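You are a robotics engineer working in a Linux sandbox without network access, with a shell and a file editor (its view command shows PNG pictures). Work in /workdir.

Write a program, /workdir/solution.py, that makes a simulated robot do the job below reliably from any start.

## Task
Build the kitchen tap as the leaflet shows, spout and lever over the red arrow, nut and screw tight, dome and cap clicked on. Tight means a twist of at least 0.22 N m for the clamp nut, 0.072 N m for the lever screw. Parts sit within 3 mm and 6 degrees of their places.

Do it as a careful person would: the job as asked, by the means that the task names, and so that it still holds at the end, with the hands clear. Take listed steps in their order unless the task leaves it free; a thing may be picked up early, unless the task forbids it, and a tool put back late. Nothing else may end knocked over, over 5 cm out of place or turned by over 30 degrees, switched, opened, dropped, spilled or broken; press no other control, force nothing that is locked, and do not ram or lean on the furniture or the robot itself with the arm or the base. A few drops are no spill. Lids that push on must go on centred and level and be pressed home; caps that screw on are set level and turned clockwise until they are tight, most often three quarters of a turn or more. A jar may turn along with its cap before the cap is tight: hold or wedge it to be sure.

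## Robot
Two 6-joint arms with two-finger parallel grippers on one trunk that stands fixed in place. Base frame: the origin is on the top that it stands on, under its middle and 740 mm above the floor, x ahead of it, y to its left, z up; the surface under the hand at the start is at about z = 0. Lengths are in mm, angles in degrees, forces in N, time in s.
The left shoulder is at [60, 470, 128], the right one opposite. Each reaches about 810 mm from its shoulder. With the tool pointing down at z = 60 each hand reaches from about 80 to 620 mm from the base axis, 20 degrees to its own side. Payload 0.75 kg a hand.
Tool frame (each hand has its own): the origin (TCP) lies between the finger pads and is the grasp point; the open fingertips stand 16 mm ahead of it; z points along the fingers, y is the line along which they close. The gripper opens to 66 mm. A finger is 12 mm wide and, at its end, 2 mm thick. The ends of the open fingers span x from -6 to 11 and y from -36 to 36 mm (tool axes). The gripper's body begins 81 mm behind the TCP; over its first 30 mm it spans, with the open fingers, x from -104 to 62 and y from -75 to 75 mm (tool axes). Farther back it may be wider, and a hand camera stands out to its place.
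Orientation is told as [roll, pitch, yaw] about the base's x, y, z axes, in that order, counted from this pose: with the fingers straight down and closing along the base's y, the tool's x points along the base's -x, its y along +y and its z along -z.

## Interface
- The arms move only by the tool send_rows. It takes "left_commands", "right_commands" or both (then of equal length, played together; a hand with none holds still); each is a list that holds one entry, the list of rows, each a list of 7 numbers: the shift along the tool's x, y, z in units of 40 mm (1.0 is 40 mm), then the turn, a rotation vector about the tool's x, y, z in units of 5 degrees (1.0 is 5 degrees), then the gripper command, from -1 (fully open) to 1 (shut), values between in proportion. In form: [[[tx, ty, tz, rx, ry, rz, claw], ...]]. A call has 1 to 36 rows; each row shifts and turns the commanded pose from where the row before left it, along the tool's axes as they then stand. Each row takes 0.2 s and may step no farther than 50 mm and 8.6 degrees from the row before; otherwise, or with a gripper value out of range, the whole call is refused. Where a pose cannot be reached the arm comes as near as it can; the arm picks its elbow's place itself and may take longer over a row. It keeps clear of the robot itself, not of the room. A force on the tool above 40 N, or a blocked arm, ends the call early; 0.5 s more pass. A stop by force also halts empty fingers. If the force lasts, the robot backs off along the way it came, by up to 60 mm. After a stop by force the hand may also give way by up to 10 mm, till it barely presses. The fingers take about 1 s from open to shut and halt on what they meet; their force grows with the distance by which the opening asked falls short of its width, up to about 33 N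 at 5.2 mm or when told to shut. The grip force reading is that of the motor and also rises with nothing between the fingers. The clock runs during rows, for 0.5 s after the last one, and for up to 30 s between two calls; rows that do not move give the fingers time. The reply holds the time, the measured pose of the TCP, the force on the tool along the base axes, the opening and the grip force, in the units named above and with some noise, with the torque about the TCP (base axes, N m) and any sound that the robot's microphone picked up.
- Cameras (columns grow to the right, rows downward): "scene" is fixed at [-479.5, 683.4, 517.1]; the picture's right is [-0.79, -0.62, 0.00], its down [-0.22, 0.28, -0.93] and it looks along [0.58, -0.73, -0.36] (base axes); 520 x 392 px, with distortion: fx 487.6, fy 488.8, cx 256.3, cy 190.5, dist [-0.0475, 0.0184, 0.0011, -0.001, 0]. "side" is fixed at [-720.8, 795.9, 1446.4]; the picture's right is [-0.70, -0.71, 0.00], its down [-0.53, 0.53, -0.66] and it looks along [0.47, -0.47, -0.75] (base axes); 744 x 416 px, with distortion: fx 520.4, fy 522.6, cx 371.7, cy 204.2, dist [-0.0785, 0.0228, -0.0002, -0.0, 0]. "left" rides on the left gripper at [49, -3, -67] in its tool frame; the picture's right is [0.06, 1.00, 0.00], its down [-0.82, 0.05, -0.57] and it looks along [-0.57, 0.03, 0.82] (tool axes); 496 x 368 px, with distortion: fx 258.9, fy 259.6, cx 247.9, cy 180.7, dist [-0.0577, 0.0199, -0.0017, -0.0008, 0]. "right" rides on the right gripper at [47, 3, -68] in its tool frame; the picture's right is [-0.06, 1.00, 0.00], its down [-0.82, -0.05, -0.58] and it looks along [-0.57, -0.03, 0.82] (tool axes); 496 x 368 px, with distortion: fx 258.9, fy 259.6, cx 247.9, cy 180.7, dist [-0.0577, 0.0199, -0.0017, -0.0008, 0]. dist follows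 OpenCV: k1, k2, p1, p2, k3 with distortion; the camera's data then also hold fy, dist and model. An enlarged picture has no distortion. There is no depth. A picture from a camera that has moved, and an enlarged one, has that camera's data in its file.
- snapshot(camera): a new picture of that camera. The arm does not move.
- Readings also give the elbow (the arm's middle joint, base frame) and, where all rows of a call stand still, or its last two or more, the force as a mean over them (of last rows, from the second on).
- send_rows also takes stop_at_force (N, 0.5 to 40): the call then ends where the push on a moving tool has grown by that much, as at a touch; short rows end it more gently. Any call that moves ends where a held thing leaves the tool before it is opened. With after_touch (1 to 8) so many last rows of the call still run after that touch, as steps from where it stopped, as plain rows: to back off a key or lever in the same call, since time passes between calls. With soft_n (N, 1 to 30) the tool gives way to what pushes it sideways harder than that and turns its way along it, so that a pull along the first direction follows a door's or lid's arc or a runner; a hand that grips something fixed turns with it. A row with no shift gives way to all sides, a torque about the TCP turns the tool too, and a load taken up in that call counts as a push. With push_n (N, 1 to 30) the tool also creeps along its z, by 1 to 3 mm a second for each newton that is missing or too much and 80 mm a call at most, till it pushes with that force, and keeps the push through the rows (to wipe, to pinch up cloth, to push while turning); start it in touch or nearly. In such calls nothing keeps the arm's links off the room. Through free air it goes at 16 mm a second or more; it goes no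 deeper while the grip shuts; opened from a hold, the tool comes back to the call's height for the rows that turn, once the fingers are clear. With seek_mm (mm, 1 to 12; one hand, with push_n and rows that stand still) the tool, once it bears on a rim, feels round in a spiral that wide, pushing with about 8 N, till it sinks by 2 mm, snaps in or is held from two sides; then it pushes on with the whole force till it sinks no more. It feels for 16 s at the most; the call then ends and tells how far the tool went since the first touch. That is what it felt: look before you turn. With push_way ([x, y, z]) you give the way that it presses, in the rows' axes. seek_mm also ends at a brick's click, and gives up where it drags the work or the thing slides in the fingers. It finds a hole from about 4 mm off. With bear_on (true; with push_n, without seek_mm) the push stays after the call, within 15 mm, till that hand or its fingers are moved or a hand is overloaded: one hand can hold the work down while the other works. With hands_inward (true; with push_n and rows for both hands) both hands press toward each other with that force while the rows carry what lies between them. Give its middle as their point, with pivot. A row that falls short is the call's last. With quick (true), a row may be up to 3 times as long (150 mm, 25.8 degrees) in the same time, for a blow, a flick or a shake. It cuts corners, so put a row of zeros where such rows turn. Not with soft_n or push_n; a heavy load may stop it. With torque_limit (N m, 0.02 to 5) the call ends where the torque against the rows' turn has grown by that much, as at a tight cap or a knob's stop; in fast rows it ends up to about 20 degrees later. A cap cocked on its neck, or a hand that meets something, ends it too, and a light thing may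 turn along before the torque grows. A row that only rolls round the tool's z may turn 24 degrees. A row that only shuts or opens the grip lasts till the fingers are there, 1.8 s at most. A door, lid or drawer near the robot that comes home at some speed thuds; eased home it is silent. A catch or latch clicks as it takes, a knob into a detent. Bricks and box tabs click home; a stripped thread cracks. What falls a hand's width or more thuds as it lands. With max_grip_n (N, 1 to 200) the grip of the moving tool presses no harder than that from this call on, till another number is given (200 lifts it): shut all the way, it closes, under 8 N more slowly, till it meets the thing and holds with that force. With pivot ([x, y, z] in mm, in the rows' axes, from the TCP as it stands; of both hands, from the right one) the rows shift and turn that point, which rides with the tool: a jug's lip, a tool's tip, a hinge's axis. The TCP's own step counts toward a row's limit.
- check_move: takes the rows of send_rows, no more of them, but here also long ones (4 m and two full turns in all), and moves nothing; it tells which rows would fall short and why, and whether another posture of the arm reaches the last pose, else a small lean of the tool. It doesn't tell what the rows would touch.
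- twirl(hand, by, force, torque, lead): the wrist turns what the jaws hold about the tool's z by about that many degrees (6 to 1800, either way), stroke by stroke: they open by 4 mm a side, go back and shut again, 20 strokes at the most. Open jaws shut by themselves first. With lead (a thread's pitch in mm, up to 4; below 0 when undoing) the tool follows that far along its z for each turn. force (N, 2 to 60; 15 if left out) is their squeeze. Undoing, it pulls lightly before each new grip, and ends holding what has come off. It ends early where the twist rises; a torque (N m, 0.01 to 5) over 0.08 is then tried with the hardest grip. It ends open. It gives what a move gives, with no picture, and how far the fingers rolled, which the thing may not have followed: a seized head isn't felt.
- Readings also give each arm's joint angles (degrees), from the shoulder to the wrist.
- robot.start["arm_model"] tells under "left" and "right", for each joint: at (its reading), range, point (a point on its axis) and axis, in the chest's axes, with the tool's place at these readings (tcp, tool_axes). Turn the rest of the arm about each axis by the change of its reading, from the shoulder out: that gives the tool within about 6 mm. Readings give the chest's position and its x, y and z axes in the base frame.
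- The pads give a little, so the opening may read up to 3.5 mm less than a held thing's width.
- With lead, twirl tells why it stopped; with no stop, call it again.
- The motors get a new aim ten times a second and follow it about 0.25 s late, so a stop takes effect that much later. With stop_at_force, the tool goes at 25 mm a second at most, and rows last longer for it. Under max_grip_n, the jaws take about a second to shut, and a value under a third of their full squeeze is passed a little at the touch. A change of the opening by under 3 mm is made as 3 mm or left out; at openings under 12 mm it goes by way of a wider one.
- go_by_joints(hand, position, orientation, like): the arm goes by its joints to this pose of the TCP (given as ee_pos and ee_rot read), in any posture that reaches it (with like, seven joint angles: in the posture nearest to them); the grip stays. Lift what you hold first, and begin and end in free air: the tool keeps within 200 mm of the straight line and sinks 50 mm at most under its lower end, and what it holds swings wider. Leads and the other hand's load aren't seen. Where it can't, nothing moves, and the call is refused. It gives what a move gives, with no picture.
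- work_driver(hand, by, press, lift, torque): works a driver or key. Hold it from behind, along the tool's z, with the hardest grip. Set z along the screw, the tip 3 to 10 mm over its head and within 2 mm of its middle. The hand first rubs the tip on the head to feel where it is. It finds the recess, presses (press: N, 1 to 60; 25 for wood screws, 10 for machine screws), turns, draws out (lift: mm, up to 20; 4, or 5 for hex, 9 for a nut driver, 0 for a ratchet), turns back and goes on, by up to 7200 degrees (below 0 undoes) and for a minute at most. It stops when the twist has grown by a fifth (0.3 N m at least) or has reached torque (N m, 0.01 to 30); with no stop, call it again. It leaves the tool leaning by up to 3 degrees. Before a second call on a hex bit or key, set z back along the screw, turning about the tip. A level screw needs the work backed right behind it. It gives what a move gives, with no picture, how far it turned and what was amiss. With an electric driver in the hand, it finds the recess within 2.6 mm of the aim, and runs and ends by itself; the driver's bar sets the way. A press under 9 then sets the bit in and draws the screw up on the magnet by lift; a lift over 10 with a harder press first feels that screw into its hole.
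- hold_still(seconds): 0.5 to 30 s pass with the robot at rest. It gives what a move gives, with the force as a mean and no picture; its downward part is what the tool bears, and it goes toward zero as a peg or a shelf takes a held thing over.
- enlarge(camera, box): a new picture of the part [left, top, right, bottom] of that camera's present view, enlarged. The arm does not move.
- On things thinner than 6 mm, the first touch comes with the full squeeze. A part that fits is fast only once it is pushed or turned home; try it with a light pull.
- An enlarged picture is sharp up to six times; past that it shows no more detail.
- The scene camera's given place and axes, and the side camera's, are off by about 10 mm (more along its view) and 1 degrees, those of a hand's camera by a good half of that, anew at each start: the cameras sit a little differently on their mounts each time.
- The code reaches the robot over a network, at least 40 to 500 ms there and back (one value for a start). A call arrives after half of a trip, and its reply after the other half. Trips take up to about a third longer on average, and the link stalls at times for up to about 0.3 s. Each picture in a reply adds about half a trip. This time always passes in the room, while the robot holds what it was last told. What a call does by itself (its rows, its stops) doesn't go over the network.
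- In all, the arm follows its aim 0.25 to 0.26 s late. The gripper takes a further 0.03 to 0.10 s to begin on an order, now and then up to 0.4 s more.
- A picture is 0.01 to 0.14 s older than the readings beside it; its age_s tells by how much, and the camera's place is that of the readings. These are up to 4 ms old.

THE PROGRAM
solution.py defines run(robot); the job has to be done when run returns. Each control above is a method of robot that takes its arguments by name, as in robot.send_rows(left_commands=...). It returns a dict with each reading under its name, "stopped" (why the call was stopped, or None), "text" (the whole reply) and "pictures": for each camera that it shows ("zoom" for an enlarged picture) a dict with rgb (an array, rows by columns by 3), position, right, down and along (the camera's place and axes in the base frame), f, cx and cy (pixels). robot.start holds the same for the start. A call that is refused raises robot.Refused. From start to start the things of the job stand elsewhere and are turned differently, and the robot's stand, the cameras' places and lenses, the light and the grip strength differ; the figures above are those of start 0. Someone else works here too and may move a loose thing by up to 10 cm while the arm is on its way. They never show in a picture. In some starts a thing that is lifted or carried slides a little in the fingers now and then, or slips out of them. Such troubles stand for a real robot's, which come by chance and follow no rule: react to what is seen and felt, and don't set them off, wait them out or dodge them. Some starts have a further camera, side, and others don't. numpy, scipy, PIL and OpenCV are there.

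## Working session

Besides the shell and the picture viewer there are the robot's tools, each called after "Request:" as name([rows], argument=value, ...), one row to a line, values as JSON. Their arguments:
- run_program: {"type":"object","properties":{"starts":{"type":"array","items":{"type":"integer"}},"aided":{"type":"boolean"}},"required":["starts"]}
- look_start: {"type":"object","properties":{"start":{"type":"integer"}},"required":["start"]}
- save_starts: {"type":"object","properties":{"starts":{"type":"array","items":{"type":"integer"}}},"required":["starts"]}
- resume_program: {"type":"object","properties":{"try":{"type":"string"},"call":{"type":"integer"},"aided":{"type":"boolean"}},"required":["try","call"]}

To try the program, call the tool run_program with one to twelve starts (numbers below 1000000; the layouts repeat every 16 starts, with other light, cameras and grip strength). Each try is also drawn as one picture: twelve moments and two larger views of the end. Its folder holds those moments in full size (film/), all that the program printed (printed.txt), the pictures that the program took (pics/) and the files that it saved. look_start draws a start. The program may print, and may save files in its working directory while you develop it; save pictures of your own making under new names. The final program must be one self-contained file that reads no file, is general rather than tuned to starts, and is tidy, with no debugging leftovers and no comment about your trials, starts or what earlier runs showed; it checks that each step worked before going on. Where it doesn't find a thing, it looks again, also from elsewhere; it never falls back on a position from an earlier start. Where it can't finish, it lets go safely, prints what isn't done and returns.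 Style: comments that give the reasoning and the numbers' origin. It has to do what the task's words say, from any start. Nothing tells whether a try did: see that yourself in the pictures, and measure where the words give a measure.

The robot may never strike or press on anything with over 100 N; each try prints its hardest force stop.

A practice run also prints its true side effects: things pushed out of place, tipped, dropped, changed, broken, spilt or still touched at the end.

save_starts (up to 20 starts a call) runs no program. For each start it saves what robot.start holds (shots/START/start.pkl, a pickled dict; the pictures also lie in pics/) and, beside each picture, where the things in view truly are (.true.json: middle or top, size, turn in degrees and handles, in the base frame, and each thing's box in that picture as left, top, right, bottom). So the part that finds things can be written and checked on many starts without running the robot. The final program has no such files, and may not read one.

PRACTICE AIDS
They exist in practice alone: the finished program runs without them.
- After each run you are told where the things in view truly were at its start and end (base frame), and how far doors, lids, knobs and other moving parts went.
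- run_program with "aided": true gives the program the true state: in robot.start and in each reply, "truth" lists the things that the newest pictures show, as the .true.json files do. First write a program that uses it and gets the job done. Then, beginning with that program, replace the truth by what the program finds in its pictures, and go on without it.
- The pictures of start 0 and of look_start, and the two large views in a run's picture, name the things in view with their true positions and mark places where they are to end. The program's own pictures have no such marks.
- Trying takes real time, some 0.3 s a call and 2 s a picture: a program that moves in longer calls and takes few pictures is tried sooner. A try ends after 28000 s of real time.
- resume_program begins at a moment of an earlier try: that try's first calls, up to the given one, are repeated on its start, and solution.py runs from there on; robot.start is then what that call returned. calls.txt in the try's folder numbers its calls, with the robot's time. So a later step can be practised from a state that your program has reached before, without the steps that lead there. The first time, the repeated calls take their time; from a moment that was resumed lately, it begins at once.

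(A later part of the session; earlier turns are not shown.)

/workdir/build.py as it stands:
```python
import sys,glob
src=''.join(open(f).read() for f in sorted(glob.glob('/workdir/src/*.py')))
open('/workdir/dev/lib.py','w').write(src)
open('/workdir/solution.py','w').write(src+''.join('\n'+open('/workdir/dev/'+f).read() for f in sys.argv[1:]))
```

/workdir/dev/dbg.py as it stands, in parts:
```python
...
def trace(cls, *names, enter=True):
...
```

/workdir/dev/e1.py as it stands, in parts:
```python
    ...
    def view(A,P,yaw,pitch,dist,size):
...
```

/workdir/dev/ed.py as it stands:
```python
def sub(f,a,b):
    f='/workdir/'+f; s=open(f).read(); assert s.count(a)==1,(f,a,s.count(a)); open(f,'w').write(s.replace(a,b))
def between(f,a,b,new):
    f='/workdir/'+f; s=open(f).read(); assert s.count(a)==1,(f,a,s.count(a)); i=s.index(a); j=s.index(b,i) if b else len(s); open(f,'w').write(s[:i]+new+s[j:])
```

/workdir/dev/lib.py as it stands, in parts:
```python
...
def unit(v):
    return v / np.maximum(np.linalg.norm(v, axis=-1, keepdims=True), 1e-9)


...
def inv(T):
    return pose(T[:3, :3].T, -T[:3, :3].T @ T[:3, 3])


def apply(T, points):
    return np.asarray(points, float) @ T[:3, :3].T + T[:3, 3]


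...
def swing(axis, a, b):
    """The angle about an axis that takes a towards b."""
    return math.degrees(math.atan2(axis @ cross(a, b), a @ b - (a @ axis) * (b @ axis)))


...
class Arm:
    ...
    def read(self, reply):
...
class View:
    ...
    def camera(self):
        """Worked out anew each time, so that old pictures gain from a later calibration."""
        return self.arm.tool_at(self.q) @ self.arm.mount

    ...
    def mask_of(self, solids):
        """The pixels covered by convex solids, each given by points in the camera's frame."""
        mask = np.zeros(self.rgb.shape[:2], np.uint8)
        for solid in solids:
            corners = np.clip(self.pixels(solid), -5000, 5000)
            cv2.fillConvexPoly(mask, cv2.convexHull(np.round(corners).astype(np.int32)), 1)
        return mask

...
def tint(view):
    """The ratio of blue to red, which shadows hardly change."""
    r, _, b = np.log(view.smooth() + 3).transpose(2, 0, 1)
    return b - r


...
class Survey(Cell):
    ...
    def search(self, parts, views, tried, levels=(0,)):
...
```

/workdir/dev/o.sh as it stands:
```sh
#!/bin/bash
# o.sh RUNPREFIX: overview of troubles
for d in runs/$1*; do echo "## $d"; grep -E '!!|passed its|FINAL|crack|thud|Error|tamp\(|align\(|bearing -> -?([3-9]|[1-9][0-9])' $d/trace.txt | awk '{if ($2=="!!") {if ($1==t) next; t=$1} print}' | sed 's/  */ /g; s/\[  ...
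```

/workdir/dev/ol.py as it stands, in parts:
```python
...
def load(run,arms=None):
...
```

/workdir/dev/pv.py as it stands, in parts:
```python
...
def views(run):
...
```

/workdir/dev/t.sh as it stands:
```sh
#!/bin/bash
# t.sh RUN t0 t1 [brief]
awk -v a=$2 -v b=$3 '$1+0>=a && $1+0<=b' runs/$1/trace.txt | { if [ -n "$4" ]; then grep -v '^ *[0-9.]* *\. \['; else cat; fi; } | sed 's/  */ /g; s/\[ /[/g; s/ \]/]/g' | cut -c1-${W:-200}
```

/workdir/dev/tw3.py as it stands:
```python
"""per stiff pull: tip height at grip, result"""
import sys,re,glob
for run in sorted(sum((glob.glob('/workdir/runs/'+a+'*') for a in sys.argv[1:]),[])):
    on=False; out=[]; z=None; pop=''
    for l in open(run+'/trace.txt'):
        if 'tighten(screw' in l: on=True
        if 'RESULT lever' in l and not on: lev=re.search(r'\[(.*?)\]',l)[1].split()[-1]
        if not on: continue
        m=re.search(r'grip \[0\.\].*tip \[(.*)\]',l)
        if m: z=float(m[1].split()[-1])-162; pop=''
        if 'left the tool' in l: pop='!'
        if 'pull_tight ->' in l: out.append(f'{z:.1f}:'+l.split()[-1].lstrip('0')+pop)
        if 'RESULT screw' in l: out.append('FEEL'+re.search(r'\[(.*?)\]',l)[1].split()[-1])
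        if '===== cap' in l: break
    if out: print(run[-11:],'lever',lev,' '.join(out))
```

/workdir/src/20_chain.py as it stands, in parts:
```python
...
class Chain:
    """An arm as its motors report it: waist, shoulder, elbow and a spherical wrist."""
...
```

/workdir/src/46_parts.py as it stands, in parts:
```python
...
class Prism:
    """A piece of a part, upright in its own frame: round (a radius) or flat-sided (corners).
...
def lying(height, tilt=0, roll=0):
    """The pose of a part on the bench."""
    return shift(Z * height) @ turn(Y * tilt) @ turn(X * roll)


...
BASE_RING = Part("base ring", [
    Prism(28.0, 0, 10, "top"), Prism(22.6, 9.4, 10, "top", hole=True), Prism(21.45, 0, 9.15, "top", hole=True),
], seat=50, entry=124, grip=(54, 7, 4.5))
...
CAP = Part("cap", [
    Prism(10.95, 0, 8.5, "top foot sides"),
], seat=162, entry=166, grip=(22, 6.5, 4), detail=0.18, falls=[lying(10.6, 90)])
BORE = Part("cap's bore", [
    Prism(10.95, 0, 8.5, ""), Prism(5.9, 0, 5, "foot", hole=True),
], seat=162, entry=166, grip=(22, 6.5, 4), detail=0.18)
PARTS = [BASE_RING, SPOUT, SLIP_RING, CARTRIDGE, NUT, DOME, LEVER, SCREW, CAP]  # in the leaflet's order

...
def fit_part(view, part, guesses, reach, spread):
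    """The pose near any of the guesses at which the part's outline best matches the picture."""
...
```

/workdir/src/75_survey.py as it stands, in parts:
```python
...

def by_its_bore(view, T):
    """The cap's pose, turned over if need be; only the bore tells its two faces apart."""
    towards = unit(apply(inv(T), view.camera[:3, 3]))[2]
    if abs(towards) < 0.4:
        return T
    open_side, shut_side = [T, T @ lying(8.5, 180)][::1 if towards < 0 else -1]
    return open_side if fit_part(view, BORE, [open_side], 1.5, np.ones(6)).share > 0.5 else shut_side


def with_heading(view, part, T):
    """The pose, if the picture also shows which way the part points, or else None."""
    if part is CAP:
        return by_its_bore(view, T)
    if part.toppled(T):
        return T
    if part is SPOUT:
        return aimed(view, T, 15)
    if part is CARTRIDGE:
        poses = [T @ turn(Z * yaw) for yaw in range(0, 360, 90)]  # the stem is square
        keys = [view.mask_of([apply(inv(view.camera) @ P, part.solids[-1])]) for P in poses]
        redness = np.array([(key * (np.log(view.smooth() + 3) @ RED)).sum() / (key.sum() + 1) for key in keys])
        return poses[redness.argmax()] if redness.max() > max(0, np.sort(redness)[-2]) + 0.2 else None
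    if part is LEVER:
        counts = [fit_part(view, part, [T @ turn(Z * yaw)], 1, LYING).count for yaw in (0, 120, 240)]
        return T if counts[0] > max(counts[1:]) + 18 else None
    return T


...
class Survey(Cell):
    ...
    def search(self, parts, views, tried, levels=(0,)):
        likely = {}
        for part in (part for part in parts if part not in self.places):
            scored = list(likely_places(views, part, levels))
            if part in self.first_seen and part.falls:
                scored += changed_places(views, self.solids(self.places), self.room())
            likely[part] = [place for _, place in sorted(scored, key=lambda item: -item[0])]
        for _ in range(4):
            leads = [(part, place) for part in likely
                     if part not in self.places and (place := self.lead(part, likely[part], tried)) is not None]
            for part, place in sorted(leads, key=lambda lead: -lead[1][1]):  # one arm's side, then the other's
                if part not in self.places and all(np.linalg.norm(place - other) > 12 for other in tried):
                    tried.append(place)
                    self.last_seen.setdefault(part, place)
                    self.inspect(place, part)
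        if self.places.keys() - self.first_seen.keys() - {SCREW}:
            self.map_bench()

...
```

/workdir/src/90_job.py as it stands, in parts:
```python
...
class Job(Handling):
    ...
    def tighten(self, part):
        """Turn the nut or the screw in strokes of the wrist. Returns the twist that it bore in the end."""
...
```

```bash
cd /workdir && python3 - <<'EOF'
import sys; sys.path.insert(0,'/workdir/dev')
from ed import *
between('src/75_survey.py','def by_its_bore','def with_heading','''def right_way_round(view, T):
    """The cap's pose, turned over if need be: one face has a bore, and seen edge on, the other one bulges."""
    def bench_over_top(P):
        crown, wall = (view.mask_of([apply(inv(view.camera) @ P, piece.hull)]) for piece in (CROWN, CAP.pieces[0]))
        return tint(view)[crown > wall].sum() / ((crown > wall).sum() + 1)

    towards = unit(apply(inv(T), view.camera[:3, 3]))[2]
    open_side, shut_side = [T, T @ lying(8.5, 180)][::1 if towards < 0 else -1]
    if abs(towards) < 0.25:
        return min(open_side, shut_side, key=bench_over_top)
    return open_side if fit_part(view, BORE, [open_side], 1.5, np.ones(6)).share > 0.5 else shut_side


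''')
sub('src/75_survey.py','return by_its_bore(view, T)','return right_way_round(view, T)')
sub('src/46_parts.py','PARTS = [BASE_RING,','CROWN = Prism(6, 8.5, 10.2, "")  # the cap\'s rounded top\nPARTS = [BASE_RING,')
EOF
python3 build.py dbg.py aid.py tr.py x5.py; cat > dev/t28.py <<'EOF'
from pv import *
import re
for run in ['runs/027_start12','runs/027_start13','runs/027_start4','runs/034_start113','runs/038_start124']:
    txt=open(run+'/trace.txt').read()
    idx=[int(m) for m in re.findall(r'BEST v(\d+) cap .*s(?:0\.[789]\d|1\.00) .*, (?:9\d|8\d), \[',txt)]
    S,vs=views(run)
    print(run,[(i,round(swing(Z,X,right_way_round(vs[i],vs[i].fits[0][1])[:3,2]))) for i in idx])
EOF
export OMP_NUM_THREADS=1; python3 dev/t28.py
```

```text
runs/027_start12 [(110, 76), (111, 75), (131, 75), (132, 75), (145, 75), (146, 75), (159, -41), (160, -41)]
runs/027_start13 [(101, 94), (102, 94)]
runs/027_start4 [(103, -131), (104, -131)]
runs/034_start113 [(189, -30), (190, -30), (191, -31), (192, -30), (193, -31)]
runs/038_start124 [(193, 106), (194, 106), (207, 105), (208, 105), (242, 105), (243, 105), (262, 105), (263, 105), (280, 104), (281, 104), (300, 105), (301, 105), (320, 105), (321, 105), (344, 105), (345, 105), (366, 105), (367, 105)]
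```

```bash
cd /workdir && python3 - <<'EOF'
import sys; sys.path.insert(0,'/workdir/dev')
from ed import *
sub('src/75_survey.py','''            likely[part] = [place for _, place in sorted(scored, key=lambda item: -item[0])]
''','''            if part in self.first_seen:  # what was lost has seldom gone far
                scored = [(score - min(0.25, math.dist(place[:2], self.last_seen[part][:2]) / 500), place)
                          for score, place in scored]
            likely[part] = [place for _, place in sorted(scored, key=lambda item: -item[0])]
''')
EOF
grep -n "places.pop\|last_seen" src/*.py; bash dev/o.sh 038_start125; bash dev/o.sh 038_start128
```

```text
src/70_cell.py:34:        self.places, self.last_seen = {}, {}  # the pose of each part found; where a missing one was
src/75_survey.py:166:        self.last_seen[part] = self.places.pop(part)[:3, 3]
src/75_survey.py:219:                scored = [(score - min(0.25, math.dist(place[:2], self.last_seen[part][:2]) / 500), place)
src/75_survey.py:228:                    self.last_seen.setdefault(part, place)
src/75_survey.py:235:        near, tap = self.last_seen.get(part, self.stand[:3, 3])[:2], self.stand[:2, 3]
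src/80_handling.py:164:        held = inv(arm.tool) @ self.places.pop(part)
src/90_job.py:306:                self.last_seen[part] = (arm.tool @ arm.held)[:3, 3]
src/90_job.py:307:                if math.dist(self.last_seen[part][:2], self.stand[:2, 3]) < 15:  # it may have fallen into place
## runs/038_start125
 931.3 !! set_down the right arm was stopped on its way: stopped in row 1 (right hand): the held thing left the tool; 
 941.6 !! bring the lever lies where neither hand can take it
1861.1 FINAL {'clamp nut': 0.342, 'screw': 0.103} []
## runs/038_start128
1333.0 !! put_on the screw does not find its way on
1894.8 FINAL {'clamp nut': 0.339, 'screw': 0.106} []
```

```bash
cd /workdir && python3 - <<'EOF'
import sys; sys.path.insert(0,'/workdir/dev')
from ed import *
sub('src/75_survey.py','''            if part in self.first_seen:  # what was lost has seldom gone far
''','''            if part in self.first_seen and part in self.last_seen:  # what was lost has seldom gone far
''')
EOF
W=150 bash dev/t.sh 038_start128 1170 1480 brief | grep -E "!!|>>|BEST|hold change|sink|take\(|set_down|=====|RESULT|put_on|fit v" | cut -c1-150 | head -70
```

```text
1172.5 sink 152.5 n 16 miss [0.2 0.4 -4.] [-0.3 0.2 0.1] F [1. -7. 8.]
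1176.5 fit v162 screw Fit([230.2 60. 192.4] h45.0 l1.0 s0.80 n53)
1176.5 hold change [0.9 -0.3 -0. 0. 0.4 0.2] w 7.9 true ([229.0, 61.0, 188.0], 14.0, 3, [179.0, 197.0])
1181.2 fit v163 screw Fit([231.4 59.6 185.4] h45.1 l1.1 s0.86 n56)
1181.2 hold change [0.4 -0. -0. 0.1 0.2 0.3] w 7.9 true ([231.0, 61.0, 181.0], 14.0, 3, [172.0, 190.0])
1181.2 fit v164 lever Fit([230.2 58.4 144.3] h91.2 l4.1 s0.85 n81)
1203.8 sink 152.5 n 19 miss [-0.2 0.1 -4.3] [-1.1 0.1 -0.5] F [1. -7. 9.]
1207.8 fit v165 screw Fit([230.2 60.3 191.8] h44.8 l0.3 s0.91 n59)
1207.8 hold change [0.2 -0. -0. -0.2 -0.1 -0.6] w 7.9 true ([230.0, 61.0, 188.0], 14.0, 2, [178.0, 197.0])
1213.3 fit v166 screw Fit([231.3 60.2 186.8] h44.9 l0.1 s0.88 n57)
1213.3 hold change [-0. 0. -0. 0.1 0. 0.5] w 7.9 true ([230.0, 61.0, 182.0], 14.0, 1, [173.0, 192.0])
1213.3 fit v167 lever Fit([230.1 58.5 144.1] h91.1 l4.1 s0.81 n78)
1235.8 sink 152.5 n 19 miss [-0.1 0. -4.1] [-0.4 -0.1 -0.2] F [0. -3. 8.]
1239.8 fit v168 screw Fit([230.1 60.4 191.5] h44.7 l0.4 s0.82 n54)
1239.8 hold change [0.3 0. 0. -0.1 0.2 -0.3] w 7.9 true ([230.0, 61.0, 187.0], 14.0, 2, [178.0, 196.0])
1245.3 fit v169 screw Fit([231.9 59.7 186.7] h45.0 l0.3 s0.89 n59)
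1245.3 hold change [-0. 0.1 -0. 0.1 -0.2 0.3] w 7.9 true ([231.0, 61.0, 182.0], 14.0, 1, [173.0, 191.0])
1245.3 fit v170 lever Fit([230.2 58.3 144.2] h91.1 l3.9 s0.80 n80)
1268.2 sink 152.5 n 19 miss [-0.2 -0.1 -4.1] [-0.1 0.2 -0.5] F [-0. -10. 11.]
1272.2 fit v171 screw Fit([231. 59.8 191.3] h44.9 l1.0 s0.88 n57)
1272.2 hold change [-0.1 1.1 -0. -0.1 0.1 -0.1] w 7.9 true ([230.0, 60.0, 187.0], 14.0, 3, [178.0, 196.0])
1276.8 fit v172 screw Fit([232.1 60.2 186.7] h45.1 l1.1 s0.86 n56)
1276.8 hold change [0.1 0.7 0. 0. 0.1 0.2] w 7.9 true ([231.0, 61.0, 182.0], 15.0, 2, [173.0, 192.0])
1276.8 fit v173 lever Fit([230. 58.5 144.1] h91.1 l3.9 s0.83 n79)
1299.2 sink 152.5 n 19 miss [-0.6 0.1 -4.] [-0.1 0.6 -0.2] F [-1. -8. 11.]
1303.2 fit v174 screw Fit([230.1 61.2 193.6] h44.9 l1.2 s0.69 n44)
1303.2 hold change [0.5 1. 0. -0. 0.2 -0.] w 7.9 true ([229.0, 61.0, 189.0], 15.0, 5, [180.0, 199.0])
1307.9 fit v175 screw Fit([232. 58.9 186.4] h45.0 l1.3 s0.74 n48)
1307.9 hold change [-0.1 0.9 -0. 0. -0.3 0.2] w 7.9 true ([231.0, 59.0, 182.0], 16.0, 4, [173.0, 191.0])
1307.9 fit v176 lever Fit([230.3 58.3 144.1] h91.1 l4.0 s0.79 n76)
1330.6 sink 152.5 n 19 miss [-0.6 -0.2 -3.8] [-0.1 -0. 0.1] F [2. -5. 7.]
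1333.0 !! put_on the screw does not find its way on
1337.0 set_down(left,[100. 120. 4.2] h165.0 l80.0) #885
1355.8 fit v177 screw Fit([100.5 118.1 50.4] h173.9 l80.3 s0.94 n63)
1355.8 hold change [1.2 0.5 0. -0. -0.3 -0.2] w 7.9 true ([104.0, 118.0, 49.0], 91.0, 81, [42.0, 57.0])
1366.4 sink 3.2 n 4 miss [-0.6 1. -1.] [0.2 0.1 0.1] F [-2. 0. 7.]
1371.3 ===== screw ([104.0, 119.0, 3.0], 105.0, 80, [-4.0, 11.0]) #900
1371.3 take(left,screw,[-8.1 0. 12.] h180.0 l138.0) #900
1373.5 BEST v178 screw Fit([101.2 120.5 4.1] h162.3 l80.0 s0.86 n57) mark [105.9 119. 3.3] true ([104.0, 119.0, 3.0], 105.0, 80, [-4.0, 11.0]) [('scre
1382.0 sink 4.5 n 3 miss [1.3 -0.2 0.5] [-0.4 -0.2 0.2] F [-1. -1. 2.]
1385.7 fit v179 screw Fit([102.7 124.7 36.] h160.8 l79.7 s0.86 n55)
1385.7 hold change [1.5 -0.4 -0. 0. 0.5 0.] w 7.8 true ([106.0, 124.0, 36.0], 121.0, 79, [29.0, 42.0])
1385.7 put_on(screw) #911
1405.3 fit v180 screw Fit([229.7 61.9 207.5] h45.0 l1.5 s0.81 n50)
1405.3 hold change [0.2 -0.1 -0. -0.3 0. -1.1] w 7.8 true ([229.0, 63.0, 203.0], 36.0, 1, [194.0, 212.0])
1411.0 fit v181 screw Fit([230.6 60. 184.1] h45.1 l1.3 s0.70 n43)
1411.0 hold change [0.9 0.8 0. -0.1 -0.1 -0.1] w 7.8 true ([230.0, 61.0, 181.0], 36.0, 1, [172.0, 190.0])
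1411.0 fit v182 lever Fit([230.1 58.4 144.1] h91.1 l3.8 s0.80 n77)
1433.7 sink 152.5 n 19 miss [-0.4 0. 0.] [-0.5 -0.1 0.] F [2. -5. 3.]
1433.7 sink 153.2 n 0 miss [-0.4 0. 0.7] [-0.5 -0.1 0.] F [2. -5. 3.]
1435.9 sink 146.2 n 2 miss [-0.5 0.3 -5.5] [-0.4 0.2 -0.1] F [1. -7. 10.]
1451.0 sink 170.8 n 4 miss [0.2 -0.4 1.4] [-0.3 -0.1 -0.] F [0. -2. 3.]
```

```bash
cd /workdir && python3 build.py dbg.py aid.py tr.py x5.py && export OMP_NUM_THREADS=1 && timeout 300 python3 dev/smoke.py 0 2>&1 | tail -3
df -h /workdir | tail -1; du -sh runs
```

```text
1354.2  cpu 73
The tap is built.
/dev/vda        252G  8.2G   73G  11% /
6.6G	runs
```

Request:
run_program(starts=[130,131,132,134,136,138,139,143,152,168], aided=true)

```text
start 130: the program ran to its end; ended at 1473 s after 1218 calls; force stops 0; side effects: none; picture: runs/041_start130/film.png
truly, at the start (base frame, mm): base ring middle [159.0, 105.0, 5.0], turned 6.0 degrees; tap spout middle [444.0, 126.0, 28.0], turned -96.0 degrees; slip ring middle [265.0, 320.0, 15.0], turned -90.0 degrees; tap cartridge middle [409.0, -65.0, 33.0], turned 70.0 degrees; tap lever middle [295.0, -122.0, 7.0], turned 66.0 degrees; clamp nut middle [383.0, -225.0, 7.0], turned 61.0 degrees; dome cover middle [211.0, -181.0, 12.0], turned -175.0 degrees; lever screw middle [300.0, 176.0, 4.0], turned 25.0 degrees; lever cap middle [455.0, -282.0, 5.0], turned 128.0 degrees; cross screwdriver middle [459.0, -185.0, 106.0], turned 92.0 degrees; leaflet middle [625.0, 129.0, 133.0], turned -84.0 degrees
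truly, at the end (base frame, mm): base ring middle [330.0, 59.0, 55.0], turned 8.0 degrees; tap spout middle [329.0, 144.0, 101.0], turned -89.0 degrees; slip ring middle [330.0, 60.0, 109.0], turned 120.0 degrees; tap cartridge middle [330.0, 59.0, 124.0], turned -90.0 degrees; tap lever middle [330.0, 94.0, 153.0], turned -90.0 degrees; clamp nut middle [330.0, 60.0, 122.0], turned -103.0 degrees; dome cover middle [330.0, 60.0, 124.0], turned -148.0 degrees; lever screw middle [330.0, 60.0, 157.0], turned -156.0 degrees; lever cap middle [330.0, 60.0, 167.0], turned 177.0 degrees; cross screwdriver middle [459.0, -185.0, 106.0], turned 92.0 degrees
The tap is built.

start 131: the program ran to its end; ended at 2422 s after 1598 calls; force stops 0; side effects: none; picture: runs/041_start131/film.png
truly, at the start (base frame, mm): base ring middle [215.0, -122.0, 5.0], turned -74.0 degrees; tap spout middle [373.0, 119.0, 28.0], turned 158.0 degrees; slip ring middle [215.0, 270.0, 15.0], turned -90.0 degrees; tap cartridge middle [496.0, -186.0, 33.0], turned -130.0 degrees; tap lever middle [361.0, -100.0, 7.0], turned -176.0 degrees; clamp nut middle [261.0, -264.0, 7.0], turned -49.0 degrees; dome cover middle [159.0, -267.0, 12.0], turned 29.0 degrees; lever screw middle [459.0, -76.0, 3.0], turned -22.0 degrees; lever cap middle [173.0, -32.0, 5.0], turned -104.0 degrees; cross screwdriver middle [409.0, -235.0, 106.0], turned 92.0 degrees; leaflet middle [606.0, 102.0, 133.0], turned -91.0 degrees
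truly, at the end (base frame, mm): base ring middle [280.0, 10.0, 55.0], turned -109.0 degrees; tap spout middle [277.0, 93.0, 101.0], turned -88.0 degrees; slip ring middle [281.0, 10.0, 109.0], turned 105.0 degrees; tap cartridge middle [280.0, 9.0, 124.0], turned -92.0 degrees; tap lever middle [281.0, 44.0, 153.0], turned -91.0 degrees; clamp nut middle [280.0, 10.0, 122.0], turned -13.0 degrees; dome cover middle [280.0, 10.0, 124.0], turned 121.0 degrees; lever screw middle [280.0, 10.0, 157.0], turned 63.0 degrees; lever cap middle [280.0, 11.0, 167.0], turned -4.0 degrees; cross screwdriver middle [409.0, -235.0, 106.0], turned 92.0 degrees
The tap is built.

start 132: the program ran to its end; ended at 1506 s after 1237 calls; force stops 0; side effects: none; picture: runs/041_start132/film.png
truly, at the start (base frame, mm): base ring middle [98.0, 230.0, 5.0], turned 92.0 degrees; tap spout middle [349.0, 307.0, 28.0], turned -32.0 degrees; slip ring middle [215.0, 270.0, 15.0], turned -90.0 degrees; tap cartridge middle [193.0, 91.0, 33.0], turned -93.0 degrees; tap lever middle [295.0, -158.0, 9.0], turned 119.0 degrees; clamp nut middle [149.0, -127.0, 7.0], turned -101.0 degrees; dome cover middle [57.0, -249.0, 12.0], turned 126.0 degrees; lever cap middle [369.0, -105.0, 5.0], turned 169.0 degrees; cross screwdriver middle [409.0, -234.0, 106.0], turned 92.0 degrees; leaflet middle [611.0, 69.0, 133.0], turned -86.0 degrees
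truly, at the end (base frame, mm): base ring middle [280.0, 10.0, 55.0], turned -149.0 degrees; tap spout middle [281.0, 94.0, 101.0], turned -90.0 degrees; slip ring middle [280.0, 11.0, 109.0], turned -30.0 degrees; tap cartridge middle [280.0, 9.0, 124.0], turned -92.0 degrees; tap lever middle [280.0, 44.0, 153.0], turned -90.0 degrees; clamp nut middle [280.0, 10.0, 122.0], turned -45.0 degrees; dome cover middle [280.0, 10.0, 124.0], turned -114.0 degrees; lever cap middle [280.0, 10.0, 167.0], turned -107.0 degrees; cross screwdriver middle [409.0, -234.0, 106.0], turned 92.0 degrees
The tap is built.

start 134: the program ran to its end; ended at 1466 s after 1257 calls; force stops 0; side effects: none; picture: runs/041_start134/film.png
truly, at the start (base frame, mm): base ring middle [119.0, 128.0, 5.0], turned -38.0 degrees; tap spout middle [425.0, 263.0, 28.0], turned -81.0 degrees; slip ring middle [270.0, 319.0, 15.0], turned -88.0 degrees; tap cartridge middle [249.0, -169.0, 33.0], turned 174.0 degrees; tap lever middle [90.0, -310.0, 7.0], turned -64.0 degrees; clamp nut middle [416.0, -362.0, 7.0], turned 153.0 degrees; dome cover middle [568.0, -224.0, 12.0], turned -119.0 degrees; lever screw middle [276.0, 205.0, 3.0], turned 160.0 degrees; lever cap middle [330.0, 178.0, 5.0], turned -17.0 degrees; cross screwdriver middle [459.0, -185.0, 106.0], turned 92.0 degrees; leaflet middle [616.0, 127.0, 133.0], turned -96.0 degrees
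truly, at the end (base frame, mm): base ring middle [330.0, 60.0, 55.0], turned -25.0 degrees; tap spout middle [328.0, 144.0, 101.0], turned -88.0 degrees; slip ring middle [330.0, 61.0, 109.0], turned 157.0 degrees; tap cartridge middle [330.0, 59.0, 124.0], turned -93.0 degrees; tap lever middle [332.0, 94.0, 153.0], turned -92.0 degrees; clamp nut middle [330.0, 60.0, 122.0], turned 167.0 degrees; dome cover middle [330.0, 60.0, 124.0], turned -50.0 degrees; lever screw middle [330.0, 60.0, 157.0], turned -150.0 degrees; lever cap middle [330.0, 60.0, 167.0], turned -166.0 degrees; cross screwdriver middle [459.0, -185.0, 106.0], turned 92.0 degrees
The tap is built.

start 136: the program ran to its end; ended at 1763 s after 1208 calls; force stops 0; side effects: none; picture: runs/041_start136/film.png
truly, at the start (base frame, mm): base ring middle [185.0, 371.0, 5.0], turned -116.0 degrees; tap spout middle [333.0, 209.0, 28.0], turned 90.0 degrees; slip ring middle [215.0, 270.0, 15.0], turned -90.0 degrees; tap cartridge middle [161.0, 48.0, 33.0], turned 1.0 degrees; tap lever middle [263.0, -418.0, 7.0], turned 121.0 degrees; clamp nut middle [282.0, -297.0, 7.0], turned -177.0 degrees; dome cover middle [118.0, -219.0, 12.0], turned -14.0 degrees; lever screw middle [276.0, -121.0, 3.0], turned -121.0 degrees; lever cap middle [222.0, -132.0, 5.0], turned 86.0 degrees; cross screwdriver middle [409.0, -235.0, 106.0], turned 92.0 degrees; leaflet middle [577.0, 125.0, 133.0], turned -81.0 degrees
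truly, at the end (base frame, mm): base ring middle [280.0, 10.0, 55.0], turned -163.0 degrees; tap spout middle [280.0, 94.0, 101.0], turned -90.0 degrees; slip ring middle [280.0, 11.0, 109.0], turned -46.0 degrees; tap cartridge middle [280.0, 8.0, 124.0], turned -90.0 degrees; tap lever middle [280.0, 44.0, 153.0], turned -90.0 degrees; clamp nut middle [280.0, 10.0, 122.0], turned 137.0 degrees; dome cover middle [280.0, 10.0, 124.0], turned -31.0 degrees; lever cap middle [280.0, 10.0, 167.0], turned 164.0 degrees; cross screwdriver middle [409.0, -235.0, 106.0], turned 92.0 degrees
The tap is built.

start 138: the program ran to its end; ended at 1816 s after 1594 calls; force stops 0; side effects: none; picture: runs/041_start138/film.png
truly, at the start (base frame, mm): base ring middle [82.0, 176.0, 5.0], turned -64.0 degrees; tap spout middle [417.0, 39.0, 28.0], turned 97.0 degrees; slip ring middle [215.0, 270.0, 15.0], turned -90.0 degrees; tap cartridge middle [303.0, -216.0, 33.0], turned 23.0 degrees; tap lever middle [49.0, -270.0, 7.0], turned -100.0 degrees; clamp nut middle [72.0, -114.0, 7.0], turned 96.0 degrees; dome cover middle [503.0, -299.0, 12.0], turned -162.0 degrees; lever screw middle [306.0, -267.0, 3.0], turned -46.0 degrees; lever cap middle [357.0, -112.0, 5.0], turned -165.0 degrees; cross screwdriver middle [409.0, -234.0, 106.0], turned 92.0 degrees; leaflet middle [606.0, 30.0, 133.0], turned -93.0 degrees
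truly, at the end (base frame, mm): base ring middle [280.0, 11.0, 55.0], turned 69.0 degrees; tap spout middle [279.0, 94.0, 101.0], turned -89.0 degrees; slip ring middle [280.0, 11.0, 109.0], turned 109.0 degrees; tap cartridge middle [280.0, 9.0, 124.0], turned -92.0 degrees; tap lever middle [281.0, 44.0, 153.0], turned -91.0 degrees; clamp nut middle [280.0, 10.0, 122.0], turned -134.0 degrees; dome cover middle [280.0, 10.0, 124.0], turned -121.0 degrees; lever screw middle [280.0, 10.0, 157.0], turned 57.0 degrees; lever cap middle [280.0, 11.0, 167.0], turned -90.0 degrees; cross screwdriver middle [409.0, -234.0, 106.0], turned 92.0 degrees
The tap is built.

start 139: the program ran to its end; ended at 1901 s after 1265 calls; force stops 0; side effects: none; picture: runs/041_start139/film.png
truly, at the start (base frame, mm): base ring middle [137.0, 196.0, 5.0], turned 18.0 degrees; tap spout middle [280.0, 373.0, 43.0], turned -114.0 degrees; slip ring middle [165.0, 320.0, 15.0], turned -90.0 degrees; tap cartridge middle [328.0, 216.0, 33.0], turned -160.0 degrees; tap lever middle [94.0, -293.0, 7.0], turned 159.0 degrees; clamp nut middle [341.0, 22.0, 7.0], turned 124.0 degrees; dome cover middle [100.0, -11.0, 12.0], turned -22.0 degrees; lever screw middle [448.0, -108.0, 3.0], turned 2.0 degrees; lever cap middle [520.0, -71.0, 5.0], turned -133.0 degrees; cross screwdriver middle [359.0, -184.0, 106.0], turned 92.0 degrees; leaflet middle [531.0, 196.0, 133.0], turned -84.0 degrees
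truly, at the end (base frame, mm): base ring middle [230.0, 59.0, 55.0], turned -116.0 degrees; tap spout middle [230.0, 144.0, 101.0], turned -90.0 degrees; slip ring middle [230.0, 61.0, 109.0], turned -60.0 degrees; tap cartridge middle [230.0, 58.0, 124.0], turned -91.0 degrees; tap lever middle [230.0, 94.0, 153.0], turned -91.0 degrees; clamp nut middle [230.0, 60.0, 122.0], turned 46.0 degrees; dome cover middle [230.0, 60.0, 124.0], turned -47.0 degrees; lever screw middle [230.0, 60.0, 157.0], turned -132.0 degrees; lever cap middle [230.0, 60.0, 167.0], turned -148.0 degrees; cross screwdriver middle [359.0, -184.0, 106.0], turned 92.0 degrees; leaflet middle [531.0, 196.0, 133.0], turned -84.0 degrees
The tap is built.

start 143: the program ran to its end; ended at 1497 s after 1273 calls; force stops 0; side effects: none; picture: runs/041_start143/film.png
truly, at the start (base frame, mm): base ring middle [379.0, 204.0, 5.0], turned 154.0 degrees; tap spout middle [63.0, 210.0, 28.0], turned -124.0 degrees; slip ring middle [215.0, 270.0, 15.0], turned -90.0 degrees; tap cartridge middle [476.0, -57.0, 33.0], turned 79.0 degrees; tap lever middle [452.0, -377.0, 7.0], turned 178.0 degrees; clamp nut middle [377.0, -58.0, 7.0], turned -143.0 degrees; dome cover middle [184.0, -150.0, 12.0], turned -42.0 degrees; lever screw middle [345.0, -210.0, 3.0], turned -63.0 degrees; lever cap middle [218.0, -428.0, 5.0], turned -45.0 degrees; cross screwdriver middle [409.0, -235.0, 106.0], turned 92.0 degrees
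truly, at the end (base frame, mm): base ring middle [281.0, 10.0, 55.0], turned -96.0 degrees; tap spout middle [279.0, 93.0, 102.0], turned -89.0 degrees; slip ring middle [281.0, 10.0, 109.0], turned -43.0 degrees; tap cartridge middle [280.0, 8.0, 124.0], turned -89.0 degrees; tap lever middle [278.0, 43.0, 153.0], turned -87.0 degrees; clamp nut middle [280.0, 10.0, 122.0], turned -103.0 degrees; dome cover middle [280.0, 10.0, 124.0], turned 88.0 degrees; lever cap middle [280.0, 10.0, 167.0], turned -3.0 degrees; cross screwdriver middle [409.0, -235.0, 106.0], turned 92.0 degrees
The tap is built.

start 152: the program ran to its end; ended at 1607 s after 1157 calls; force stops 0; side effects: none; picture: runs/041_start152/film.png
truly, at the start (base frame, mm): base ring middle [185.0, 371.0, 5.0], turned -116.0 degrees; tap spout middle [333.0, 209.0, 28.0], turned 90.0 degrees; slip ring middle [215.0, 270.0, 15.0], turned -90.0 degrees; tap cartridge middle [161.0, 48.0, 33.0], turned 1.0 degrees; tap lever middle [263.0, -418.0, 7.0], turned 121.0 degrees; clamp nut middle [282.0, -297.0, 7.0], turned -177.0 degrees; dome cover middle [118.0, -219.0, 12.0], turned -14.0 degrees; lever screw middle [276.0, -121.0, 3.0], turned -121.0 degrees; lever cap middle [222.0, -132.0, 5.0], turned 86.0 degrees; cross screwdriver middle [409.0, -235.0, 106.0], turned 92.0 degrees; leaflet middle [577.0, 125.0, 133.0], turned -81.0 degrees
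truly, at the end (base frame, mm): base ring middle [280.0, 10.0, 55.0], turned -111.0 degrees; tap spout middle [281.0, 94.0, 101.0], turned -91.0 degrees; slip ring middle [280.0, 10.0, 109.0], turned -44.0 degrees; tap cartridge middle [280.0, 9.0, 124.0], turned -91.0 degrees; tap lever middle [281.0, 44.0, 153.0], turned -91.0 degrees; clamp nut middle [280.0, 10.0, 122.0], turned 137.0 degrees; dome cover middle [280.0, 10.0, 124.0], turned 104.0 degrees; lever screw middle [280.0, 10.0, 157.0], turned 80.0 degrees; lever cap middle [280.0, 11.0, 167.0], turned 163.0 degrees; cross screwdriver middle [409.0, -235.0, 106.0], turned 92.0 degrees
The tap is built.

start 168: the program ran to its end; ended at 1604 s after 1129 calls; force stops 0; side effects: none; picture: runs/041_start168/film.png
truly, at the start (base frame, mm): base ring middle [185.0, 371.0, 5.0], turned -116.0 degrees; tap spout middle [333.0, 209.0, 28.0], turned 90.0 degrees; slip ring middle [215.0, 270.0, 15.0], turned -90.0 degrees; tap cartridge middle [161.0, 48.0, 33.0], turned 1.0 degrees; tap lever middle [264.0, -418.0, 7.0], turned 121.0 degrees; clamp nut middle [282.0, -297.0, 7.0], turned -177.0 degrees; dome cover middle [118.0, -218.0, 12.0], turned -14.0 degrees; lever screw middle [276.0, -121.0, 3.0], turned -121.0 degrees; lever cap middle [222.0, -132.0, 5.0], turned 86.0 degrees; cross screwdriver middle [409.0, -234.0, 106.0], turned 92.0 degrees; leaflet middle [577.0, 125.0, 133.0], turned -81.0 degrees
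truly, at the end (base frame, mm): base ring middle [279.0, 10.0, 55.0], turned -118.0 degrees; tap spout middle [278.0, 94.0, 101.0], turned -88.0 degrees; slip ring middle [280.0, 11.0, 109.0], turned -43.0 degrees; tap cartridge middle [280.0, 9.0, 124.0], turned -92.0 degrees; tap lever middle [279.0, 44.0, 153.0], turned -88.0 degrees; clamp nut middle [280.0, 10.0, 122.0], turned 137.0 degrees; dome cover middle [280.0, 10.0, 124.0], turned 120.0 degrees; lever screw middle [280.0, 10.0, 157.0], turned 104.0 degrees; lever cap middle [280.0, 10.0, 167.0], turned 148.0 degrees; cross screwdriver middle [409.0, -234.0, 106.0], turned 92.0 degrees
The tap is built.
```

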